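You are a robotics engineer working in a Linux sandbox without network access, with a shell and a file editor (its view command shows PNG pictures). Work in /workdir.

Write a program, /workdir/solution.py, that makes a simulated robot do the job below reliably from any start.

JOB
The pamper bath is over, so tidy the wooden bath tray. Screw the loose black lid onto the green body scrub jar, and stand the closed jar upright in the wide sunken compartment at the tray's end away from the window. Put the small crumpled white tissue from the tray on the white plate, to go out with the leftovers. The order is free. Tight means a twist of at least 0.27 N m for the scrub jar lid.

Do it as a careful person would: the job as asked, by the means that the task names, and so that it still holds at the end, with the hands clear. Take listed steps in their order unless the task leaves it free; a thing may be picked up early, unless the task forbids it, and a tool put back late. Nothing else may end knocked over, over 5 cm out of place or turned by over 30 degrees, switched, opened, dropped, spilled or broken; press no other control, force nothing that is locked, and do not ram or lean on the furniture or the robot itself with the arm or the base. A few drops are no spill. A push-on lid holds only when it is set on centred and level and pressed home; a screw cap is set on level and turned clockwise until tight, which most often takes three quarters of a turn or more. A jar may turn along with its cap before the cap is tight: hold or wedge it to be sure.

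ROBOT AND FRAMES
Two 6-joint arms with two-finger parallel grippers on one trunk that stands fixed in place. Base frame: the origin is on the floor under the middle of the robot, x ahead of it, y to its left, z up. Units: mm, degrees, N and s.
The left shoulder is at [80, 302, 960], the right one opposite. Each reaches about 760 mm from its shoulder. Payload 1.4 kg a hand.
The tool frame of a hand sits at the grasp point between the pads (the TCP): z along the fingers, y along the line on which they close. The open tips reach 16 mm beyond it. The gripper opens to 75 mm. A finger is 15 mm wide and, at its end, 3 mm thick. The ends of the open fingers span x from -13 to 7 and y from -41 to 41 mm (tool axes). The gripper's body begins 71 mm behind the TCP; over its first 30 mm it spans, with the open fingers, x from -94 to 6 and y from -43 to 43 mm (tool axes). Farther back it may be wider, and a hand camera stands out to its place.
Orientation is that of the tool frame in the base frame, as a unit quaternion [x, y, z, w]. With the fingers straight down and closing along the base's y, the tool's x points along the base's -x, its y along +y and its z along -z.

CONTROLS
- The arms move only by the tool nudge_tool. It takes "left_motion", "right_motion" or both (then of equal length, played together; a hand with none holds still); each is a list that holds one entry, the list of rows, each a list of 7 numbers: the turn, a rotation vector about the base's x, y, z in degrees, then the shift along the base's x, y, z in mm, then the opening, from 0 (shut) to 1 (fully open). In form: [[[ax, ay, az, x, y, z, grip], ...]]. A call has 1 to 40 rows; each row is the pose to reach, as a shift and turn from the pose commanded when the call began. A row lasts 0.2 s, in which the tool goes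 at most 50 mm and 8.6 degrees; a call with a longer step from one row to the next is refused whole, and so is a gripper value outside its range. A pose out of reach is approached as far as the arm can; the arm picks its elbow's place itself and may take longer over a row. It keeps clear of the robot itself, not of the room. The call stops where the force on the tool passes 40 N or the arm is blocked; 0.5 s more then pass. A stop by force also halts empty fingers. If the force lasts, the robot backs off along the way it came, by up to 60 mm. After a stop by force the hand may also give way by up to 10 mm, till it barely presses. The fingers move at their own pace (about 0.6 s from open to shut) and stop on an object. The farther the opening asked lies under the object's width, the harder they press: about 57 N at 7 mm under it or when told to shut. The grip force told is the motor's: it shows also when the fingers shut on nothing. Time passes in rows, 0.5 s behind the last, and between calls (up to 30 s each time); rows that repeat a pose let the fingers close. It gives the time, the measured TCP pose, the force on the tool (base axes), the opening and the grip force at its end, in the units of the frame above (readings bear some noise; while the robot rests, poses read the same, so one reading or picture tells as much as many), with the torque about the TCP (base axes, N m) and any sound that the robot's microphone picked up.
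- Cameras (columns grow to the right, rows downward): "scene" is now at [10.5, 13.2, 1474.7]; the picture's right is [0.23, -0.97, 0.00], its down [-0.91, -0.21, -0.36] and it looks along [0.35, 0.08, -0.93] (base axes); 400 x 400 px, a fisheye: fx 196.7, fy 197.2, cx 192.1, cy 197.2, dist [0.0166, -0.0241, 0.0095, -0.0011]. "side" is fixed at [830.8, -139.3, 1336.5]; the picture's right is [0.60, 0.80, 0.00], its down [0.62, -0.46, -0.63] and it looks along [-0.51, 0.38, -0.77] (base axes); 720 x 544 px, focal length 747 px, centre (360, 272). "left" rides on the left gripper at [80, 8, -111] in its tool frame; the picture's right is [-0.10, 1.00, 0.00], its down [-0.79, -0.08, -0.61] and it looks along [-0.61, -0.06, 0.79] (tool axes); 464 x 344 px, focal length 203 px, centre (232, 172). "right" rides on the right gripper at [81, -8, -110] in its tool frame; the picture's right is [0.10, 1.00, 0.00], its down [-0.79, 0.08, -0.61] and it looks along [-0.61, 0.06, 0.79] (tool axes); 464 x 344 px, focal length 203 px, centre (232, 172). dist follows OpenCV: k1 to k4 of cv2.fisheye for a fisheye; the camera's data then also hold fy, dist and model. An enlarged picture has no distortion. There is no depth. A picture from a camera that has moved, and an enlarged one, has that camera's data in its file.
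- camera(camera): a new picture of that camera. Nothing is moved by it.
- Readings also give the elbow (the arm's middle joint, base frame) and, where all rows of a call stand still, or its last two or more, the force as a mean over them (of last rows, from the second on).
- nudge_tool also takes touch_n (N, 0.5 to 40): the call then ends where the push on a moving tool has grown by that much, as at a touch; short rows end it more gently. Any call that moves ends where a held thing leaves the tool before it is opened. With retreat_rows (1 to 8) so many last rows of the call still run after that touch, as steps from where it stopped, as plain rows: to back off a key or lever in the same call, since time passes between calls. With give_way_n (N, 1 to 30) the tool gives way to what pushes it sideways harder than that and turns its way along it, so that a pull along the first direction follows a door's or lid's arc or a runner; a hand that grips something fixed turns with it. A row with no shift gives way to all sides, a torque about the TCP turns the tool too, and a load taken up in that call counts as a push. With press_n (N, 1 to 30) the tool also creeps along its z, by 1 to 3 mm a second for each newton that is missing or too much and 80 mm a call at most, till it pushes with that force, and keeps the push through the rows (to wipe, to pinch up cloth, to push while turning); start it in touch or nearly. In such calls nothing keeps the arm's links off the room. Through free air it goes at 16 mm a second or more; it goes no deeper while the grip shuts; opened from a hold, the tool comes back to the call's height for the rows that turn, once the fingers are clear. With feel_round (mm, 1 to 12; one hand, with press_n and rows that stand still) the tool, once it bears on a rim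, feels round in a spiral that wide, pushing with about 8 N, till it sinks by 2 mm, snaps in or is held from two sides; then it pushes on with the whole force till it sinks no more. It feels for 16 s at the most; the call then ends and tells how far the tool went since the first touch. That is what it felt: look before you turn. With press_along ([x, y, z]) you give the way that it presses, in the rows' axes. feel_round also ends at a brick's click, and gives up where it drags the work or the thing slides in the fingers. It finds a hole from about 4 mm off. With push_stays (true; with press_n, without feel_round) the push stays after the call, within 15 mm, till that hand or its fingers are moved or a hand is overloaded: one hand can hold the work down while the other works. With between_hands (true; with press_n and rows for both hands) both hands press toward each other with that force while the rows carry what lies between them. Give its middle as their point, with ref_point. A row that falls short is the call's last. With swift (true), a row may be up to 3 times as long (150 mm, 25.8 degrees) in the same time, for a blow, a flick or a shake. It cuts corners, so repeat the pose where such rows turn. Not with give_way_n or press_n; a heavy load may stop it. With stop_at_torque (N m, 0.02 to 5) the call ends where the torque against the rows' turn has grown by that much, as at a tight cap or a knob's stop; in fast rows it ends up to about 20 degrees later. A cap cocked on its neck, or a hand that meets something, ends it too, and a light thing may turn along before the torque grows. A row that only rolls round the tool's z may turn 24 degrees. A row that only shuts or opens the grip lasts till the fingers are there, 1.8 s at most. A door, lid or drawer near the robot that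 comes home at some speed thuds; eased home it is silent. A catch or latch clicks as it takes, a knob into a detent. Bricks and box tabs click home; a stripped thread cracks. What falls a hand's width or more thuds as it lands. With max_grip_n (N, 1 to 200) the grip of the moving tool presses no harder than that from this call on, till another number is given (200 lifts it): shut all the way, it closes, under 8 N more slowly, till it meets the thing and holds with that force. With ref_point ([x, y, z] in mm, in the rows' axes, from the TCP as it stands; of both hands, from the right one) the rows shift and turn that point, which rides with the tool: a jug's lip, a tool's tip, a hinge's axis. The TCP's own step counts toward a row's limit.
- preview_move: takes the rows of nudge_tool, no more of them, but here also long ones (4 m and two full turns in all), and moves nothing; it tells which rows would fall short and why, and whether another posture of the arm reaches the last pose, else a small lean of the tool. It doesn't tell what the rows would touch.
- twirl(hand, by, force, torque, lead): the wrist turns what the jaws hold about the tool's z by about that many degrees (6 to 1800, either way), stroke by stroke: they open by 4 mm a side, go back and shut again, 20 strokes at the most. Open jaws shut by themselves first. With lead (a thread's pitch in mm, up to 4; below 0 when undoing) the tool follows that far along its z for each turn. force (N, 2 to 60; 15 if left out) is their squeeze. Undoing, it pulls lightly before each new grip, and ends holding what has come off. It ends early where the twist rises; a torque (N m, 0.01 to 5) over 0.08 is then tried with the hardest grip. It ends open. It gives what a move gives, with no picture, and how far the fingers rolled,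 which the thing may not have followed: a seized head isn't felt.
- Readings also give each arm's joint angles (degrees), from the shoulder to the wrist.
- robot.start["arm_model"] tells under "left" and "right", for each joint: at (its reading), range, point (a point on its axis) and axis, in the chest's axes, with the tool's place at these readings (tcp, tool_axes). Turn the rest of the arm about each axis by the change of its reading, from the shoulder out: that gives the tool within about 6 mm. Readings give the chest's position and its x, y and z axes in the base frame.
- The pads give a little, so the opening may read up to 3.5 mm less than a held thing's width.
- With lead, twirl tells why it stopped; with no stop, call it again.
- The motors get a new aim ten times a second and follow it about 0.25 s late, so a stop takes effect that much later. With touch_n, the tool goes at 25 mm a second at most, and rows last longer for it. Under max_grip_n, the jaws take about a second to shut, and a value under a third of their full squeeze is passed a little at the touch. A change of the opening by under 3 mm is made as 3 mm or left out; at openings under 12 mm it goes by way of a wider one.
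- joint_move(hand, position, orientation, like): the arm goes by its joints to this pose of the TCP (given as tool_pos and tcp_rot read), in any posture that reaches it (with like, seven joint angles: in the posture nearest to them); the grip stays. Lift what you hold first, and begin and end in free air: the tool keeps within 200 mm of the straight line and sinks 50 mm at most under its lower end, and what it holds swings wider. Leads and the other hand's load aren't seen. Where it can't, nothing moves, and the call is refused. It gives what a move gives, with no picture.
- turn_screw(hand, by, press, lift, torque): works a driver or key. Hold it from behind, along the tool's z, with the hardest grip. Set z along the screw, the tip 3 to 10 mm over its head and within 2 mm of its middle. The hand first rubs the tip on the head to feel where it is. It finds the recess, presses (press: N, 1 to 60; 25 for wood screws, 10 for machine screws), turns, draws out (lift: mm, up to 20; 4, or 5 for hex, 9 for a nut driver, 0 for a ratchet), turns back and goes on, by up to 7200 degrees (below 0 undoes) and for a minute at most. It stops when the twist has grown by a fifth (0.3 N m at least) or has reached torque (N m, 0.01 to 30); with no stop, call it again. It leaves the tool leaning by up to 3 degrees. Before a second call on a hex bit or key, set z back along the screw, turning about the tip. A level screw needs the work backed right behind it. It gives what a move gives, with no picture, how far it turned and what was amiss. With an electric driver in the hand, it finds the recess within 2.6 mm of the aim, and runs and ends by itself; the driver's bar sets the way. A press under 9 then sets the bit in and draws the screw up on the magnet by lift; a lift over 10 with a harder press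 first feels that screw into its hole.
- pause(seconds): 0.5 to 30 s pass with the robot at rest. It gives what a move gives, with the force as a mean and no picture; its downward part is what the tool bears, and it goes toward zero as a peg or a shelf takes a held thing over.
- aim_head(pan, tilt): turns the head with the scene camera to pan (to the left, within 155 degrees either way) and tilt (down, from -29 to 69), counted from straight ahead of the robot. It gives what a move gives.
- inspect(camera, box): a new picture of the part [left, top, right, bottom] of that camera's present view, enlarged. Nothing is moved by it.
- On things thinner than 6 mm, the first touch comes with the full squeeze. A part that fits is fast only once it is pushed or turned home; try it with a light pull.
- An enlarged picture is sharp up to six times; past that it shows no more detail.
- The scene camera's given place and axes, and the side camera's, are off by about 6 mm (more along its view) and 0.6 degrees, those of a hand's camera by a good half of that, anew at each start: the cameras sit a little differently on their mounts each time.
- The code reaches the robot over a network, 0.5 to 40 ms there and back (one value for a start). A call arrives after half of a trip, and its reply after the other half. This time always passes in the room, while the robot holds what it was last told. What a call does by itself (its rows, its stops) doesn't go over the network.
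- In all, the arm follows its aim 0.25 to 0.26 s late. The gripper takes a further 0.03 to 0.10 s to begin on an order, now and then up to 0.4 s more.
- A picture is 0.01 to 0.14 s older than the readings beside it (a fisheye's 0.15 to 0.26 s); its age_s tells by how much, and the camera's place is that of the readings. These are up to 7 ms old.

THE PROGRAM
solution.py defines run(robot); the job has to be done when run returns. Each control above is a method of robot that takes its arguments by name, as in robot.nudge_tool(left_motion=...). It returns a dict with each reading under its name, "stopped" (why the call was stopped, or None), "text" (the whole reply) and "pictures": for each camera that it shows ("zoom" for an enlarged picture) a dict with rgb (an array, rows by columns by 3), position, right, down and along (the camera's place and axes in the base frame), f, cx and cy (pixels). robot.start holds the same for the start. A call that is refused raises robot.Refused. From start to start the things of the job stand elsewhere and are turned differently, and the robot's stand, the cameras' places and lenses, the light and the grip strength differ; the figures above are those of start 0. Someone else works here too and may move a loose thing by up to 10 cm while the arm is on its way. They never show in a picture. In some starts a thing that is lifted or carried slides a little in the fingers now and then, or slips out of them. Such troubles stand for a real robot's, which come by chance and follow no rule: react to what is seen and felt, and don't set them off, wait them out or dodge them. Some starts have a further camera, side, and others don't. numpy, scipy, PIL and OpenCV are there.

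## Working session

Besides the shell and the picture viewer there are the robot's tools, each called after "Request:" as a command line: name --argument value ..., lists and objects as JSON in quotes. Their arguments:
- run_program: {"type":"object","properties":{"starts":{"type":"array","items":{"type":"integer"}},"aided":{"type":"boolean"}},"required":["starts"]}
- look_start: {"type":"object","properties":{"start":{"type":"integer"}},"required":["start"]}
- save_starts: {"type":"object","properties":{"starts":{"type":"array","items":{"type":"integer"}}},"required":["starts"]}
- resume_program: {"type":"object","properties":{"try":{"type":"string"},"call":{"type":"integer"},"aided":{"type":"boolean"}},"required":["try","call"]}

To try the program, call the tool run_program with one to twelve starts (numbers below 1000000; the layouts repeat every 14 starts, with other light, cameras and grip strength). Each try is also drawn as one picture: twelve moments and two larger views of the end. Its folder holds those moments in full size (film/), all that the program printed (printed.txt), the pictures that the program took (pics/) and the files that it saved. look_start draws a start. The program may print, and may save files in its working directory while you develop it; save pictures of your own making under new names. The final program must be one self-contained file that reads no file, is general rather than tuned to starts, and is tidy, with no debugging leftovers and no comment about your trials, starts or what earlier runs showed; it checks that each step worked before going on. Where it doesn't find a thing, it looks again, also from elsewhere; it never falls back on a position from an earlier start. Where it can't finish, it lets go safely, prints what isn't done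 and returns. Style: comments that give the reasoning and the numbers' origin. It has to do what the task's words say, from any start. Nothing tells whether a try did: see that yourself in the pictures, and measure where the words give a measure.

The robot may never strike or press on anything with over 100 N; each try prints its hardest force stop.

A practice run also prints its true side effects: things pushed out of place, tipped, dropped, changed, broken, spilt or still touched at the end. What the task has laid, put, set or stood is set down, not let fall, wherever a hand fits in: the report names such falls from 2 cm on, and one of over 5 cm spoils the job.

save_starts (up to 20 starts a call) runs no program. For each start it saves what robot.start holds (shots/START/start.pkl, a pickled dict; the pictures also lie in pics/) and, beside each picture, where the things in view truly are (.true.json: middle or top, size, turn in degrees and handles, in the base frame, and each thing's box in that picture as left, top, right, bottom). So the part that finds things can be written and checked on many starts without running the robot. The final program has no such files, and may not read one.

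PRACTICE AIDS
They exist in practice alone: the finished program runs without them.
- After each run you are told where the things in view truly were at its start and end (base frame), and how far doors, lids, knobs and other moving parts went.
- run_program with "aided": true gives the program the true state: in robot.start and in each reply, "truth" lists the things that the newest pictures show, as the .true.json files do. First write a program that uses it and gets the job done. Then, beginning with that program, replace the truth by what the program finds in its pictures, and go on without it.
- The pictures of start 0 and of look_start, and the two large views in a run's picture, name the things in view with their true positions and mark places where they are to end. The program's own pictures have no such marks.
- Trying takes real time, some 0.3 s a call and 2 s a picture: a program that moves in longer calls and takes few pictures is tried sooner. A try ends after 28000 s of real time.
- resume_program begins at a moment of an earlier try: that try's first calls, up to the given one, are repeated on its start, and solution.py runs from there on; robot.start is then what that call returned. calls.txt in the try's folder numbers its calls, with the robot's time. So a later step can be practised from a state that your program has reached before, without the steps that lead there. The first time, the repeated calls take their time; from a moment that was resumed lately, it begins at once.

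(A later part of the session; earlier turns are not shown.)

```bash
cd /workdir && cat src/30_view* src/40_things*
```

```text
# ---------------------------------------------------------------- pictures

def ring(radius, z=0.0, count=48):
    """Points of a level circle round the origin, anticlockwise from above."""
    angles = np.linspace(0, 2 * np.pi, count, endpoint=False)
    return np.c_[radius * np.cos(angles), radius * np.sin(angles), np.full(count, z)]


def drum(radius, bottom, top):
    return np.vstack([ring(radius, bottom, 24), ring(radius, top, 24)])


def lattice(spans, step):
    """Offsets `step` apart that fill +-spans."""
    ticks = [np.arange(-(span // step), span // step + 1) * step for span in spans]
    return np.stack(np.meshgrid(*ticks), -1).reshape(-1, len(spans))


def hand_shape(width):
    """Corners of the gripper's convex parts in tool axes: the two fingers and the body."""
    finger = np.array([[7, 0, 16], [-10, 0, 11], [7, 3, 16], [7, 0, -70], [7, 26, -66], [-90, 0, -70], [-90, 26, -66]])
    fingers = [(finger + [0, width / 2, 0]) * [1, sign, 1] for sign in (-1, 1)]
    body = np.array([[x, y, z] for x in (-94, 12) for y in (-60, 60) for z in (-64, -105)])
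    return fingers + [body]


class View:
    """A picture together with the true place of its camera."""

    def __init__(self, picture, arm=None):
        self.rgb = picture["rgb"].astype(np.float32)
        self.f = picture["f"]
        self.middle = np.array([picture["cx"], picture["cy"]]) - 0.5   # the stated centre counts from the pixel's corner
        self.axes = np.array([picture[name] for name in ("right", "down", "along")], float)
        self.eye = np.array(picture["position"], float)
        # Wood has next to no blue in it, so everything else stands out best in that channel.
        self.blue = cv2.GaussianBlur(np.sqrt(self.rgb[..., 2] + 3), (0, 0), 0.8)
        self.smooth = cv2.GaussianBlur(self.rgb, (0, 0), 1.2)
        self.clear = np.ones(self.blue.shape, np.float32)
        self.grid = np.eye(3)   # axes along which a search spreads
        if arm:
            self.axes, self.eye = arm.skew.apply(self.axes), arm.to_world(arm.lens)

    def project(self, points):
        local = (points - self.eye) @ self.axes.T
        return self.middle + self.f * local[..., :2] / np.maximum(local[..., 2:], 5.0)

    def ground(self, pixel, z):
        """The point at height z that shows at this pixel."""
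        ray = np.r_[(pixel - self.middle) / self.f, 1] @ self.axes
        return self.eye + ray * (z - self.eye[2]) / ray[2]

    def facing(self, place):
        """Axes of the plane through the place that lies square to the line of sight; a ball looks round in it."""
        sight = (place - self.eye) / np.linalg.norm(place - self.eye)
        aside = np.cross(sight, self.axes[1])
        aside /= np.linalg.norm(aside)
        return np.array([aside, np.cross(sight, aside), sight])

    def gap(self, place, step):
        """How far to either side of an edge to compare, in mm: the search's step, or the blur if that is more."""
        return max(step, 1.5 * np.linalg.norm(place - self.eye) / self.f)

    def shadow(self, corners):
        """The pixels that this convex body covers, with a small margin."""
        hull = cv2.convexHull(np.clip(self.project(corners), -5000, 5000).astype(np.int32))
        return cv2.polylines(cv2.fillConvexPoly(np.zeros_like(self.clear), hull, 1), [hull], True, 1, 5)

    def hide(self, corners):
        self.clear *= 1 - self.shadow(corners)

    def sample(self, image, pixels):
        """Image values at the pixels; nan where they are hidden or outside."""
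        grid = pixels.reshape(-1, pixels.shape[-2], 2).astype(np.float32)
        values = cv2.remap(image, grid, None, cv2.INTER_LINEAR, borderMode=cv2.BORDER_REPLICATE)
        values[cv2.remap(self.clear, grid, None, cv2.INTER_NEAREST) == 0] = np.nan
        return values.reshape(pixels.shape[:-1] + image.shape[2:])

    def contrast(self, image, places, bright, dark, enough):
        """For each place, how well (-1 to 1) the `bright` points around it outshine their `dark` partners."""
        gain = self.sample(image, self.project(places[:, None] + bright))
        gain -= self.sample(image, self.project(places[:, None] + dark))
        seen = np.isfinite(gain).sum(1)
        return np.nansum(np.tanh(gain / enough), 1) / np.maximum(seen, 0.6 * len(bright))

    def seek(self, score, guess, spans, step, finest):
        """The place within +-spans of the guess that scores best, by ever finer grids, and its score."""
        free = np.array(spans) > 0
        while True:
            places = guess + lattice(spans, step) @ self.grid
            scores = score(places, step)
            guess = places[scores.argmax()]
            if step <= finest:
                return guess, scores.max()
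            spans, step = 1.5 * step * free, step / 2

    def edges(self, image, points, ahead, reach, either):
        """Look sideways from each point of an outline for the steepest rise to its left, as seen going `ahead`.

        With `either`, a fall counts as well.
        """
        pixels = self.project(points)
        along = self.project(points + ahead) - pixels
        along /= np.linalg.norm(along, axis=1)[:, None] + 1e-9
        left = along[:, ::-1] * [1, -1]
        ticks = np.arange(-reach - 1.5, reach + 1.6, 0.5)
        across = pixels[:, None] + ticks[:, None] * left[:, None]
        profile = np.mean([self.sample(image, across + k * along[:, None]) for k in (-1.5, 0, 1.5)], 0)
        rise = np.nan_to_num(profile[:, 4:] - profile[:, :-4])
        signs = np.sign(rise) if either else np.ones_like(rise)
        rise = rise * signs
        best = rise[:, 1:-1].argmax(1) + 1
        before, peak, after = (rise[np.arange(len(best)), best + k] for k in (-1, 0, 1))
        nudge = np.clip(0.5 * (after - before) / (2 * peak - before - after + 1e-6), -1, 1)
        # Light bleeds a third of a pixel into the dark side of an edge.
        found = pixels + (ticks[best + 2] + 0.5 * nudge + 0.3 * signs[np.arange(len(best)), best])[:, None] * left
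        return found, left, np.where(np.isfinite(profile[:, len(ticks) // 2]), peak, np.nan)

    def fit(self, image, outline, guess, spread, reach, faint=0.5, rivals=2, either=False):
        """Parameters that lay `outline(parameters)` on the picture's edges, and the share of it that then matches.

        The parameters are expected within `spread` of zero. A point matches if it lies on the steepest edge
        within `rivals` pixels of it.
        """
        def misses(parameters):
            return ((self.project(outline(parameters)[0]) - found) * left).sum(1)[strength > faint]

        def costs(parameters):
            # Wrong edges weigh little; neighbouring points err together, so each counts for a fraction.
            miss = misses(parameters) / max(reach / 5, 0.5)
            return np.r_[0.6 * np.sign(miss) * np.sqrt(np.log1p(miss ** 2)), parameters / spread]

        while reach >= 2:
            found, left, strength = self.edges(image, *outline(guess), reach, either)
            guess = least_squares(costs, guess, x_scale=spread, method="lm", max_nfev=25 * len(guess)).x
            reach /= 2
        found, left, strength = self.edges(image, *outline(guess), rivals, either)
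        return guess, (np.abs(misses(guess)) < 1).sum() / max(np.isfinite(strength).sum(), 20)


# ---------------------------------------------------------------- things

# Sizes and heights of the things, as measured on them.
DECK, FLOOR = 588.0, 570.0                 # the tray's top and the compartment's floor
RAIL, END_BAR, END_FOOT = 592.5, 595.2, 574.0   # the frame: top of its sides, top and foot of its end
TRAY_HALF = 117.4
SLOT = 88.0                                # middle of the wide compartment, from the tray's near end
PLATE_RADIUS, PLATE_RIM, PLATE_WELL = 97.4, 604.8, 593.0
JAR_RADIUS, JAR_HEIGHT = 37.4, 82.0
LABEL = (18.0, 55.5)                       # the green label's edges, above the jar's bottom
THREAD_RADIUS, THREAD_DEPTHS = 34.3, (4.0, 8.6)   # the two white rings of the neck, below the rim
LID_RADIUS, LID_HEIGHT = 37.4, 14.0
TISSUE_HEIGHT = 32.0
WRAPPER_RADIUS, WRAPPER_HEIGHT = 27.0, 22.0
GLASS_FOOT, GLASS_BOWL = 35.0, (47.0, 680.0, 806.0)   # radius; radius, bottom and top

# Outline of a finger as its camera sees it, in tool axes with y counted from the pad.
FINGER = np.array([[-25.4, 0, -14], [-9.3, 0, 10.5], [5.3, 0, 16], [6.4, 3, 16], [7, 7.8, -13.3], [7, 14.7, -30]])


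def circle(radius, z=0.0, count=48):
    """Points of a ring and the way on from each."""
    points = ring(radius, z, count)
    return points, np.cross(UP, points) / radius


def stroke(start, end, spacing):
    """Points along a line and the way on from each."""
    length = np.linalg.norm(end - start)
    count = max(int(length / spacing), 3)
    return start + np.outer(np.arange(count) + 0.5, end - start) / count, np.tile((end - start) / length, (count, 1))


def joined(pieces):
    return tuple(np.vstack(part) for part in zip(*pieces))


class Tray:
    """Places on the tray: `across` to the right of its middle line, `along` from its near end toward the window."""

    def __init__(self, end, heading):
        self.end, self.heading = at_height(end, 0), heading
        self.axes = np.array([level(heading - 90), level(heading), UP])

    def point(self, across, along, z):
        return self.end + np.array([across, along, z]) @ self.axes

    def local(self, point):
        return (point - self.end) @ self.axes.T

    def outline(self, eye, overhang=0.0):
        """The frame's outer edges, clockwise, but for sides whose wall shows to an eye more than `overhang` outside."""
        across, along, _ = self.local(eye)
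        lines = []
        if along > -overhang:
            end = END_BAR if along > 0 else END_FOOT
            lines.append(((TRAY_HALF - 8, 0, end), (8 - TRAY_HALF, 0, end)))
        for first, last in ((12, 296), (388, 560)):   # both rails are interrupted beside the plate
            if across > -TRAY_HALF - overhang:
                lines.append(((-TRAY_HALF, first, RAIL), (-TRAY_HALF, last, RAIL)))
            if across < TRAY_HALF + overhang:
                lines.append(((TRAY_HALF, last, RAIL), (TRAY_HALF, first, RAIL)))
        return joined(stroke(self.point(*a), self.point(*b), 8.0) for a, b in lines)


def find_lens(arm, view):
    """Where the camera really sits on the hand, from where the fingertips show; returns how well they matched."""
    points, ahead = joined(stroke(a, b, 2.5) for a, b in zip(FINGER, FINGER[1:]))
    points = points + [0, arm.read("grip_width") / 2, 0]
    points, ahead = (np.vstack([half, half * [1, -1, 1]]) for half in (points, ahead))
    points = arm.to_world(points)
    aside = np.cross(arm.orientation.apply(ahead), points - view.eye)
    aside /= np.linalg.norm(aside, axis=1)[:, None]
    image = cv2.GaussianBlur(np.sqrt(view.rgb + 3), (0, 0), 0.8)

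    def score(shifts, step):
        # The ground may be lighter or darker than the fingers, so any change of colour counts.
        moved, gap = points - arm.orientation.apply(shifts)[:, None], max(0.7 * step, 0.35) * aside
        change = view.sample(image, view.project(moved + gap)) - view.sample(image, view.project(moved - gap))
        return np.tanh(np.linalg.norm(np.nan_to_num(change), axis=-1) / 1.5).mean(1)

    shift, match = view.seek(score, np.zeros(3), (12, 12, 14), 2.0, 0.125)
    return arm.lens + shift, match


def find_tray(view):
    """The tray as the head sees it: a dark strip of known width whose one end points to the robot."""
    image = cv2.GaussianBlur(view.blue, (0, 0), 1.5)
    plan = np.array([(side, along) for side in (-1, 1) for along in range(25, 500, 40)]
                    + [(across, 0) for across in np.linspace(-0.8, 0.8, 12)], float)
    inside = np.c_[plan[:, 0] * (TRAY_HALF - 8), np.maximum(plan[:, 1], 8), np.zeros(len(plan))]
    outside = inside + np.where(plan[:, 1:] > 0, plan[:, :1] * [28, 0, 0], [0, -34, 0])
    middle, best = view.ground(np.array(view.blue.shape[::-1]) / 2, RAIL), (-1, None)
    for heading in range(-30, 121, 3):
        axes = Tray(middle, heading).axes
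        ends = middle + lattice((130, 200, 0), 10.0) @ axes - 330 * axes[1]
        scores = view.contrast(image, ends, outside @ axes, inside @ axes, 3.0)
        best = max(best, (scores.max(), Tray(ends[scores.argmax()], heading)), key=lambda pair: pair[0])
    rough = best[1]

    def moved(change):
        return Tray(rough.point(change[0], change[1], 0), rough.heading + change[2])

    points, ahead = rough.outline(view.eye, np.inf)

    def outline(change):
        swing = turn(change[2] * UP)
        return moved(change).end + swing.apply(points - rough.end), swing.apply(ahead)

    return moved(view.fit(view.blue, outline, np.zeros(3), np.array([20, 20, 3.0]), 8)[0]), best[0]


def find_plate(view, guess, span):
    def score(places, step):
        gap = view.gap(guess, step)
        return view.contrast(view.blue, places, ring(PLATE_RADIUS - gap), ring(PLATE_RADIUS + gap), 4.0)

    return view.seek(score, at_height(guess, PLATE_RIM), (span, span, 0), 4.0, 0.25)


def find_lid(view, guess, spans):
    """Middle of the loose lid's top. It is grey, and so both lighter in blue and less red than the wood."""
    tint = np.log((view.smooth[..., 2] + 6) / (view.smooth[..., 0] + 6))
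    grey = np.where(view.smooth.mean(2) < 110, tint, -0.5)

    def score(places, step):
        gap = view.gap(guess, step)
        inner, outer = ring(LID_RADIUS - gap), ring(LID_RADIUS + gap)
        edge = view.contrast(view.blue, places, inner, outer, 1.5)
        return edge if step < 2 else (edge + view.contrast(grey, places, 0.7 * inner, 1.2 * outer, 0.25)) / 2

    return view.seek(score, at_height(guess, DECK + LID_HEIGHT), spans, 4.0, 0.25)


def fit_round(view, image, outline, place, axis, starts=(np.zeros(3),), **options):
    """Place and axis of a round thing, and how well they match; `outline(place, axis)` draws it."""
    def moved(change):
        return place + change[:3], turn(change[3:]).apply(axis)

    fits = [view.fit(image, lambda change: outline(*moved(change)), np.r_[start, 0, 0, 0], np.repeat([7, 6.0], 3), 16,
                     **options) for start in starts]
    change, match = max(fits, key=lambda pair: pair[1])
    return moved(change), match


def disc(radius, top, axis, count):
    front = np.cross([0, 1, 0], axis)
    frame = np.array([front, np.cross(axis, front), axis * np.linalg.norm(front)]) / np.linalg.norm(front)
    points, ahead = circle(radius, count=count)
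    return top + points @ frame, ahead @ frame


def fit_lying_lid(view, guess, span):
    """Top and axis of the lid from close by, where its size also tells its height."""
    rough = find_lid(view, guess, (span, span, 0))[0]
    return fit_round(view, view.blue, lambda top, axis: disc(LID_RADIUS, top, axis, 64), rough, UP)


def fit_raised_lid(view, guess, axis):
    """The same in the hand or on the jar, where the ground may be lighter or darker and its lower edge shows too."""
    near = (disc(1, 0, axis, 48)[0] @ (view.eye - guess)) > 1.3 * LID_RADIUS

    def outline(top, tilted):
        points, ahead = disc(LID_RADIUS - 0.5, top, tilted, 48)   # its ribs make it look a little smaller
        return joined([(points, ahead), (points[near] - LID_HEIGHT * tilted, ahead[near])])

    aside = view.facing(guess)[0]
    starts = lattice((5, 5), 5.0) @ np.array([np.cross(aside, axis), axis])
    return fit_round(view, view.blue, outline, guess, axis, starts, faint=0.3, rivals=4, either=True)


def greenness(view):
    """Bright where the jar's label shows. Cheese and candle light lack blue as well, but are redder than green."""
    red, green, blue = np.moveaxis(view.smooth + 8, -1, 0)
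    return np.clip(np.log(green / blue) - 4 * np.maximum(np.log(red / green) - 0.05, 0), 0, 0.8)


def label_outline(eye, bottom, axis, inward=0.0):
    """The border of the label's part that faces the eye, anticlockwise, and the way on from each point."""
    front = eye - bottom - axis * ((eye - bottom) @ axis)
    limit = np.arccos(min(JAR_RADIUS / np.linalg.norm(front), 0.9))
    front /= np.linalg.norm(front)
    angles = np.linspace(-limit, limit, 20)[:, None]
    spokes = np.cos(angles) * front + np.sin(angles) * np.cross(axis, front)
    arc, onward = JAR_RADIUS * spokes[2:-2], np.cross(axis, spokes[2:-2])
    heights, upward = np.linspace(LABEL[0] + 4, LABEL[1] - 4, 12)[:, None] * axis, np.tile(axis, (12, 1))
    return joined([(arc + axis * (LABEL[0] + 2 * inward), onward), (arc + axis * (LABEL[1] - 2 * inward), -onward),
                   ((JAR_RADIUS - inward) * spokes[-1] + heights, upward),
                   ((JAR_RADIUS - inward) * spokes[0] + heights, -upward)])


def find_label(view, guess, spans, axis=UP):
    """Middle of the jar's bottom, by its green label."""
    image = greenness(view)

    def score(places, step):
        middle, gap = places.mean(0), view.gap(guess, step)
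        inner, outer = (label_outline(view.eye, middle, axis, inward)[0] for inward in (gap, -gap))
        return view.contrast(image, places, inner, outer, 0.4)

    return view.seek(score, guess, spans, 4.0, 0.25)


def fit_label(view, guess, axis, spans):
    """The jar from close by: the middle of its bottom, its axis, and how well they match."""
    def outline(middle, tilted):
        bottom = middle - np.mean(LABEL) * tilted
        points, ahead = label_outline(view.eye, bottom, tilted)
        return bottom + points, ahead

    rough = find_label(view, guess, spans, axis)[0] + np.mean(LABEL) * axis
    (middle, axis), match = fit_round(view, greenness(view), outline, rough, axis, faint=0.1)
    return (middle - np.mean(LABEL) * axis, axis), match


def fit_jar(view, guess, axis):
    """The same, judged also by its round top, open or closed: the label alone can pass for a tilted one."""
    (bottom, axis), label = fit_label(view, guess + np.mean(LABEL) * (UP - axis), axis, (56, 56, 16))
    if label < 0.3:
        return (bottom, axis), 0.0
    (top, top_axis), edge = fit_raised_lid(view, bottom + CLOSED_HEIGHT * axis, axis)
    discord = angle(top_axis, axis) + max(np.linalg.norm(top - bottom - CLOSED_HEIGHT * axis) - 10, 0)
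    return (bottom, axis), (label + edge) / 2 - discord / 80


def find_jar(view, guess):
    """The jar may have been moved, or may lean on one of the tray's bars after a slip."""
    best = fit_jar(view, guess, UP)
    if best[1] < 0.45 or angle(best[0][1]) > 8:
        for heading in range(0, 360, 45):
            best = max(best, fit_jar(view, guess, turn(25 * level(heading)).apply(UP)), key=lambda pair: pair[1])
    return best


def find_mouth(view, guess, axis, spans):
    """Middle of the open jar's mouth, by the two white thread rings that frame the darker scrub."""
    rings = tilting(UP, axis).apply(np.vstack([ring(THREAD_RADIUS, -depth) for depth in THREAD_DEPTHS]))
    scrub = tilting(UP, axis).apply(np.vstack([ring(THREAD_RADIUS - 9, -8)] * 2))

    def score(places, step):
        blur = 0.4 * step * view.f / np.linalg.norm(guess - view.eye)
        return view.contrast(cv2.GaussianBlur(view.blue, (0, 0), blur), places, rings, scrub, 6.0)

    return view.seek(score, guess, spans, 2.0, 0.25)


def ripple(view, places, patch):
    """By what share the brightness varies from millimetre to millimetre on this patch round each place."""
    millimetre = view.f / np.linalg.norm(places.mean(0) - view.eye)
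    blue = np.log(cv2.GaussianBlur(view.rgb[..., 2], (0, 0), millimetre) + 8)
    detail = np.abs(blue - cv2.GaussianBlur(blue, (0, 0), 3 * millimetre))
    return np.median(view.sample(detail, view.project(places[:, None] + patch)), axis=1)


def find_tissue(view, guess, spans):
    """The tissue's middle: a white, creased lump with darker ground all round."""
    guess = at_height(guess, DECK + TISSUE_HEIGHT / 2)
    plane = view.facing(guess)
    core, around = (np.vstack([ring(a, 0, 8), ring(b, 0, 16)]) @ plane for a, b in ((3, 8), (34, 27)))
    white = cv2.GaussianBlur(np.sqrt(view.rgb.min(2) + 3), (0, 0), 1.5 * view.f / np.linalg.norm(guess - view.eye))
    place, match = view.seek(lambda places, _: view.contrast(white, places, core, around, 6.0), guess, spans, 4.0, 2.0)
    # The soap is a white lump too, but its smooth top ripples by under 5 %, the paper by over 7 %.
    if not ripple(view, place[None], lattice((9, 9, 0), 3.0) @ plane)[0] > 0.06:
        return place, 0.0
    # The lump is ragged, so the centroid of its light part tells its middle better than its outline does.
    patch = lattice((26, 26, 0), 2.0)
    patch = place + patch[np.linalg.norm(patch, axis=1) <= 26] @ plane
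    shades = np.nan_to_num(view.sample(white, view.project(patch)))
    dark, light = np.percentile(shades, (20, 95))
    weights = np.clip(5 * (shades - dark) / (light - dark + 1e-6) - 1.5, 1e-6, 1)
    return view.ground(view.project(weights @ patch / weights.sum()), guess[2]), match


def find_wrapper(view, guess, span):
    """The crumpled wrapper, which is the only blue thing on the tray."""
    blueness = np.clip(np.log((view.smooth[..., 2] + 6) / (view.smooth[..., 1] + 6)), 0, 0.4)
    inner = np.vstack([ring(WRAPPER_RADIUS - 7, 0, 24), ring(10, 0, 24)])
    outer = np.vstack([ring(WRAPPER_RADIUS + 7, 0, 24)] * 2)
    return view.seek(lambda places, _: view.contrast(blueness, places, inner, outer, 0.3),
                     at_height(guess, DECK + WRAPPER_HEIGHT / 2), (span, span, 0), 4.0, 1.0)


def find_glass(view, guess, span):
    """The wine glass, by the light edge of its foot."""
    edge = np.vstack([ring(GLASS_FOOT)] * 2)
    beside = np.vstack([ring(GLASS_FOOT - 5), ring(GLASS_FOOT + 5)])

    def score(places, step):
        return view.contrast(view.blue, places, edge, beside, 1.5)

    return view.seek(score, at_height(guess, DECK + 2), (span, span, 0), 2.0, 1.0)


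def find_free_spot(view, plate):
    """The place near the plate's middle with the most bare china round it."""
    around = np.vstack([ring(radius, 0, 16) for radius in (8, 18, 28, 38)])
    offsets = lattice((40, 40, 0), 4.0)
    offsets = offsets[np.linalg.norm(offsets, axis=1) <= 40]
    places = at_height(plate, PLATE_WELL) + offsets
    shades = np.nan_to_num(view.sample(view.blue, view.project(places[:, None] + around)))
    bare = shades > 0.8 * np.percentile(shades, 85)
    return places[(bare.mean(1) - 0.002 * np.linalg.norm(offsets, axis=1)).argmax()]


def tissue_on_plate(view, plate):
    """How plainly the tissue shows on the plate, from 1 up: as a creased patch with none of the food's warm colours."""
    offsets = lattice((64, 64, 0), 4.0)
    places = at_height(plate, PLATE_WELL + TISSUE_HEIGHT / 2) + offsets[np.linalg.norm(offsets, axis=1) <= 64]
    patch = lattice((12, 12, 0), 3.0)
    shades = np.log(cv2.GaussianBlur(view.rgb, (0, 0), view.f / np.linalg.norm(plate - view.eye)) + 8)
    tints = view.sample(shades[..., 2] - shades[..., 0], view.project(places[:, None] + patch))
    white = np.percentile(tints, 10, axis=1) > np.nanpercentile(tints, 70) - 0.12
    creases = ripple(view, places, patch)
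    # Grain and shadows ripple the china's brightness by up to 2 %, creases that of paper by 6 % and more.
    return np.where(white, creases - np.nanpercentile(creases, 20), 0).max() / 0.038
```

```bash
cd /workdir && cat src/50_bench* src/70* src/80*
```

```text
# ---------------------------------------------------------------- looking and planning

PARKS = {"left": np.array([260.0, 520, 880]), "right": np.array([330.0, -300, 850])}   # out of the head's sight line
CLOSE_UP = (116, 20, 348, 192)    # the part of a hand's picture round and before the fingertips
GRIP_VIEW = (116, 50, 348, 222)   # the same for the lid between the fingers
JAR_VIEW = (94, 0, 370, 205)      # the same, wider, for a jar whose place is not sure
SIDE_VIEW = (120, 62, 344, 228)   # the same for the jar as the right hand comes up to it
CRUISE = 770.0                    # TCP height at which a carried jar clears everything but the glass


@functools.cache
def hand_cloud(width):
    """Points that fill the hand, its camera and the wrist, in tool axes."""
    camera = np.array([[x, y, z] for x in (74, 110) for y in (-26, 26) for z in (-138, -102)])
    wrist = drum(36, -250, -100)[::3] + [-45, 0, 0]
    shares = np.linspace(0, 1, 7)[:, None, None, None]
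    parts = [part + shares * (part[:, None] - part) for part in hand_shape(width) + [camera, wrist]]
    return np.unique(np.vstack([part.reshape(-1, 3) for part in parts]).round(), axis=0)


def distance(points, posts):
    """Least distance of the points from upright cylinders (middle, radius, bottom, top); negative inside."""
    least = np.inf
    for middle, radius, bottom, top in posts:
        out = np.linalg.norm(points[:, :2] - middle[:2], axis=1) - radius
        over = np.maximum(points[:, 2] - top, bottom - points[:, 2])
        gaps = np.where(np.maximum(out, over) < 0, np.maximum(out, over), np.hypot(out.clip(0), over.clip(0)))
        least = min(least, gaps.min())
    return least


class Bench:
    """The robot at the tray, and where it has seen the things."""

    def __init__(self, robot):
        self.robot = robot
        self.left, self.right = Arm(robot, "left"), Arm(robot, "right")
        self.left.other, self.right.other = self.right, self.left
        self.tray = self.plate = self.glass = None
        self.plate_rough = True                     # so far only the head has seen the plate
        self.jar = self.lid = self.tissue = None    # the jar's bottom, the lid's top, the tissue's middle

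    def park(self, arm):
        if arm is self.left and arm.position[2] < CRUISE - 10:
            arm.go(at_height(arm.position, CRUISE), slack=20)
        arm.opening = 1.0
        arm.skew, arm.offset = Rotation.identity(), np.zeros(3)   # corrections hold only near where they were made
        if np.linalg.norm(arm.position - PARKS[arm.side]) > 30:
            arm.glide(PARKS[arm.side], attitude(20, 0))

    def travel(self, arm, position, orientation, height=CRUISE, speed=25.0):
        """Up, across and down to a pose."""
        height = max(height, position[2])
        if arm.position[2] < height - 15:
            arm.go(at_height(arm.position, height), speed=speed)
        arm.go(at_height(position, height), orientation, speed)
        if position[2] < height:
            arm.go(position, orientation, speed / 2)

    def head_view(self, pan, tilt):
        self.robot.aim_head(pan=pan, tilt=tilt)
        return View(self.robot.inspect(camera="scene", box=[120, 120, 270, 270])["pictures"]["zoom"])

    def survey(self):
        """Look over the whole tray with the head, the arms out of the way."""
        for arm in (self.right, self.left):
            if not arm.calibrated:
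                self.calibrate(arm)
            self.park(arm)
        for pan, tilt in ((22, 59), (0, 59), (42, 59), (20, 45), (-25, 59)):
            view = self.head_view(pan, tilt)
            tray, tray_match = find_tray(view)
            plate, plate_match = find_plate(view, tray.point(0, 350, 0), 200)
            if tray_match > 0.5 and plate_match > 0.6:
                break
        else:
            raise Trouble("the tray with its plate is not in sight")
        self.tray, self.plate, self.plate_rough = tray, plate, True
        self.glass = find_glass(view, tray.point(0, 500, 0), 120)[0]
        self.jar = sure(find_label(view, tray.point(0, 200, DECK), (170, 170, 0)), 0.3)
        if self.jar is not None and tray.local(self.jar)[1] < SLOT + JAR_RADIUS:
            self.jar = find_label(view, at_height(self.jar, FLOOR), (20, 20, 0))[0]
        self.lid = self.spot_lid(view)
        self.tissue = self.spot_tissue(view)

    def only_wood(self, view):
        """Blank out all but the tray's free top; the things on and round it have grey and white patches of their own."""
        view.clear *= view.shadow(np.array([self.tray.point(across, along, z) for across in (-TRAY_HALF, TRAY_HALF)
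                                            for along in (0, 610) for z in (DECK, DECK + TISSUE_HEIGHT)]))
        view.hide(self.plate + ring(PLATE_RADIUS - 8))
        view.hide(at_height(self.glass, 0) + drum(*GLASS_BOWL))
        if self.jar is not None:
            view.hide(self.jar + drum(JAR_RADIUS, 0, JAR_HEIGHT))
        view.grid = self.tray.axes
        return view

    def spot_lid(self, view):
        return sure(find_lid(self.only_wood(view), self.tray.point(0, 200, 0), (TRAY_HALF - 35, 170, 0)), 0.5)

    def spot_tissue(self, view):
        return sure(find_tissue(self.only_wood(view), self.tray.point(0, 420, 0), (TRAY_HALF - 15, 200, 0)), 0.55)

    def sightings(self, first, spot, stretches):
        """Places where a thing seems to be: the first one, then those that the hand sees from above the tray."""
        if first is not None:
            yield first
        for across, along in stretches:
            place = spot(self.overlook(across, along))
            if place is not None:
                yield place

    def look(self, arm, box=None):
        """A picture of the hand's camera, with the hand itself blanked out."""
        if box:
            picture = self.robot.inspect(camera=arm.side, box=[int(edge) for edge in box])["pictures"]["zoom"]
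        else:
            picture = self.robot.camera(camera=arm.side)["pictures"][arm.side]
        return self.seen(arm, picture)

    def close_up(self, arm, view, place):
        """An enlarged picture of what lies round this place in the hand's view."""
        half = np.array([76, 57])
        middle = np.clip(view.project(place), half, view.blue.shape[::-1] - half)
        return self.look(arm, (*(middle - half), *(middle + half)))

    def seen(self, arm, picture):
        view = View(picture, arm)
        for part in hand_shape(arm.read("grip_width")):
            view.hide(arm.to_world(part))
        return view

    def calibrate(self, arm):
        """Find the camera's true place on the hand; the ground behind the fingertips must differ from them."""
        for _ in range(3):
            picture = self.robot.inspect(camera=arm.side, box=[150, 100, 314, 222])["pictures"]["zoom"]
            lens, match = find_lens(arm, View(picture, arm))
            if match > 0.7:
                arm.lens, arm.calibrated = lens, True
                return
            arm.go(arm.position + [30, 0, 0], turn(20 * UP) * arm.orientation)
        raise Trouble(f"the {arm.side} camera does not make out its fingertips")

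    def register(self, arm, hidden=()):
        """Correct the arm's readings by laying the outlines of tray and plate on its picture, which is returned."""
        picture = self.robot.camera(camera=arm.side)["pictures"][arm.side]
        view, tcp = self.seen(arm, picture), arm.position
        for corners in hidden:
            view.hide(corners)
        rails, (rim, round_rim) = self.tray.outline(view.eye), circle(PLATE_RADIUS, count=64)

        def outline(change):
            # Moving the things the opposite way is the same as moving the camera.
            points, ahead = joined([rails, (self.plate + rim + [*change[6:], 0], round_rim)])
            back = turn(-change[:3])
            return tcp + back.apply(points - tcp - change[3:6]), back.apply(ahead)

        def fit(tilt, spread):
            # The glossy frame's inner edge lies some 10 pixels from its outer one, which in plain brightness is steeper.
            return view.fit(view.blue ** 2, outline, np.r_[tilt, np.zeros(6)], np.repeat(spread, [3, 3, 2]), 16,
                            faint=5, rivals=14)

        change, match = (None, 0) if self.plate_rough else fit((0, 0), (1.2, 4, 1.0))
        if match < 0.75:
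            fits = [fit(tilt, (3, 10, 5.0 if self.plate_rough else 1.5)) for tilt in lattice((4, 4), 4)]
            change, match = max(fits, key=lambda pair: pair[1])
        if match < 0.55:
            raise Trouble(f"the {arm.side} camera does not make out the tray")
        arm.correct(change[:3], change[3:6])
        if self.plate_rough:
            self.plate, self.plate_rough = self.plate + [*change[6:], 0], False
        return self.seen(arm, picture)

    def overlook(self, across, along):
        """Bring the left hand over the tray, or as near to that as it reaches well, and look at rails and plate."""
        frame = attitude(self.tray.heading - 90, 12)
        for back in range(0, 150, 10):
            position = self.tray.point(across - back, along, CRUISE)
            if self.reach(self.left, position, frame) > 10:
                break
        self.travel(self.left, position, frame)
        return self.register(self.left)

    def posts(self):
        """Plate and glass as upright cylinders."""
        return [(self.plate, PLATE_RADIUS, DECK, PLATE_RIM + 5), (self.glass, GLASS_FOOT, DECK, DECK + 5),
                (self.glass, 8, DECK, 700), (self.glass, *GLASS_BOWL)]

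    def clearance(self, points, posts):
        """Least distance of the points from the tray's rails and the posts."""
        across, _, z = self.tray.local(points).T
        rails = np.hypot((np.abs(np.abs(across) - TRAY_HALF + 7) - 7).clip(0), (z - END_BAR).clip(0))
        return min(rails.min(), distance(points, posts))

    def reach(self, arm, position, orientation):
        """Degrees left to the joint limits in this pose."""
        return arm.chain.comfort(arm.solve(position, orientation, arm.chain.at))


def sure(finding, enough):
    place, match = finding
    return place if match >= enough else None


# ---------------------------------------------------------------- the tissue

TISSUE_OPENING = 54.0    # a little more than its longest side, and still slim enough for the things beside it
TISSUE_GRIP = 10.0
PLATE_VIEW = (-45, 320)   # above this place on the tray the hand sees the whole plate
TISSUE_LIFT = 40.0       # clears wrapper, rails and the plate's rim, yet a slip would be no real fall


class TissueJob:
    """The tissue lies beside the wine glass, so the hand comes in flat from the side, under the bowl."""

    name = "putting the tissue on the plate"

    def __init__(self, bench):
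        self.bench, self.left = bench, bench.left
        self.wrapper = None
        self.carried = False

    def work(self):
        bench = self.bench
        bench.overlook(10, 190)
        view = bench.overlook(*PLATE_VIEW)
        if (self.carried or bench.tissue is None) and tissue_on_plate(view, bench.plate) > 1:
            return
        spot = find_free_spot(view, bench.plate) - bench.plate
        self.take()
        self.put(spot)
        if tissue_on_plate(bench.overlook(*PLATE_VIEW), bench.plate) < 1:
            raise Trouble("the tissue does not show on the plate")

    def put_aside(self):
        """After a mishap the tissue may be set down wherever it is."""

    def room(self, position, frame):
        """How much the hand in this pose has to spare, each thing counted by what a touch would do to it."""
        bench = self.bench
        if bench.reach(self.left, position, frame) < 6:
            return -np.inf
        cloud = hand_cloud(TISSUE_OPENING)
        points = position + frame.apply(cloud)
        plate, *glass = bench.posts()
        room = min(distance(points, glass), bench.clearance(points[cloud[:, 2] < -15], [plate]) + 10)
        if self.wrapper is not None:
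            dome = [(self.wrapper, WRAPPER_RADIUS, DECK, self.wrapper[2] + 4),
                    (self.wrapper, 0.65 * WRAPPER_RADIUS, DECK, DECK + WRAPPER_HEIGHT)]
            room = min(room, 20 + distance(points, dome))
        return room

    def approach(self, place, leans, enough):
        """Heading and lean with the most room at this place; of equal ones, that straight from the shoulder."""
        natural = azimuth(place - self.left.chain.points[0])
        room, heading, lean = max((min(self.room(place, attitude(natural + swing, lean)), enough) - 0.01 * abs(swing)
                                   - 0.01 * lean, natural + swing, lean) for swing in range(-72, 73, 8) for lean in leans)
        if room < 8:
            raise Trouble("the hand has no room there")
        return heading, lean

    def hover(self, heading, rise, leans):
        """Go to a pose behind and above the tissue, as upright as the glass and the arm's reach allow, and look.

        Returns None where there is no room for that.
        """
        bench, left = self.bench, self.left
        for back in (50, 75, 100):
            for lean in leans:
                position, frame = bench.tissue - back * level(heading) + rise * UP, attitude(heading, lean)
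                if self.room(position, frame) > 25:
                    left.settle(position, frame, within=4, speed=18, tries=2)
                    return bench.close_up(left, bench.register(left), bench.tissue)
        return None

    def take(self):
        bench, left = self.bench, self.left
        left.opening = TISSUE_OPENING / 75
        for guess in bench.sightings(bench.tissue, bench.spot_tissue, (PLATE_VIEW, (-40, 390))):
            bench.tissue = guess
            view = self.hover(azimuth(guess - left.chain.points[0]) - 20, 160, (20, 26, 32))
            bench.tissue = view and sure(find_tissue(view, guess, (30, 30, 0)), 0.5)
            if bench.tissue is not None:
                break
        else:
            raise Trouble("the tissue is not in sight")
        self.wrapper = sure(find_wrapper(view, bench.tissue, 70), 0.5)
        heading, lean = self.approach(bench.tissue + 3 * UP, range(24, 61, 4), 26)
        frame, ahead, aside = attitude(heading, lean), level(heading), level(heading + 90)
        # From this low the picture tells the tissue's bearing well, but not its distance.
        view = self.hover(heading, 105, (min(lean, 38), lean))
        seen = view and sure(find_tissue(view, bench.tissue, (20, 20, 0)), 0.4)
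        if seen is None:
            raise Trouble("the tissue is not where it was")
        grip = bench.tissue + aside * ((seen - bench.tissue) @ aside) + 3 * UP - 3 * ahead
        left.settle(grip - 28 * ahead + 32 * UP, frame, within=2, speed=12, tries=3)
        left.go(grip, frame, speed=5, touching=True)
        left.grasp(8, 48, "tissue", TISSUE_GRIP)
        self.carried = True
        left.go(left.position - 6 * ahead + TISSUE_LIFT * UP, frame, speed=6)

    def put(self, spot):
        """Lay the tissue down at this offset from the plate's middle."""
        bench, left = self.bench, self.left
        for _ in range(3):
            down = at_height(bench.plate + spot, PLATE_WELL + TISSUE_HEIGHT / 2 + 3)
            frame = attitude(*self.approach(down, (32, 36, 40), 20))
            above = at_height(down, left.position[2])
            left.go((left.position + above) / 2, speed=12)   # out from under the glass before the hand rights itself
            left.go(above, frame, speed=12)
            plate = sure(find_plate(bench.look(left), bench.plate, 110), 0.5)
            if plate is None or np.linalg.norm(plate - bench.plate) < 20:
                break
            bench.plate = plate
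        left.settle(down + 12 * UP, frame, within=3, tries=2)
        left.go(down, frame, speed=3, push=1.0)
        left.open(left.read("grip_width") + 16)
        left.go(left.position + 45 * UP - 20 * level(left.heading), speed=6)


# ---------------------------------------------------------------- the whole job

ATTEMPTS = 6


def tried(robot, step, *arguments):
    """Whether the step went through; if not, the reason is printed."""
    try:
        step(*arguments)
    except (Trouble, robot.Refused) as trouble:
        print(f"Trouble: {trouble}.")
        return False
    return True


def attempt(bench, job):
    bench.survey()
    job.work()


def recover(robot, bench, job):
    """Put down what the hands hold, at its place or else where they are, and take them away from it."""
    if not tried(robot, job.put_aside):
        tried(robot, job.put_aside)   # a slip on the way changes what is left to do
    for arm in (bench.right, bench.left):
        if arm.grip:
            tried(robot, arm.set_down)
        # Fingers that have shut on nothing stay shut until they are out, so as to push nothing over.
        if arm.opening == 0 and arm.read("grip_width") > 8:
            tried(robot, arm.release, arm.read("grip_width") + 16)
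    if bench.left.position[2] < CRUISE - 10:
        tried(robot, bench.left.back_off, 60)


def run(robot):
    bench = Bench(robot)
    for job in (JarJob(bench), TissueJob(bench)):
        for _ in range(ATTEMPTS):
            if tried(robot, attempt, bench, job):
                print(f"Done: {job.name}.")
                break
            recover(robot, bench, job)
        else:
            print(f"Not done: {job.name}.")
    for arm in (bench.right, bench.left):
        tried(robot, bench.park, arm)
```

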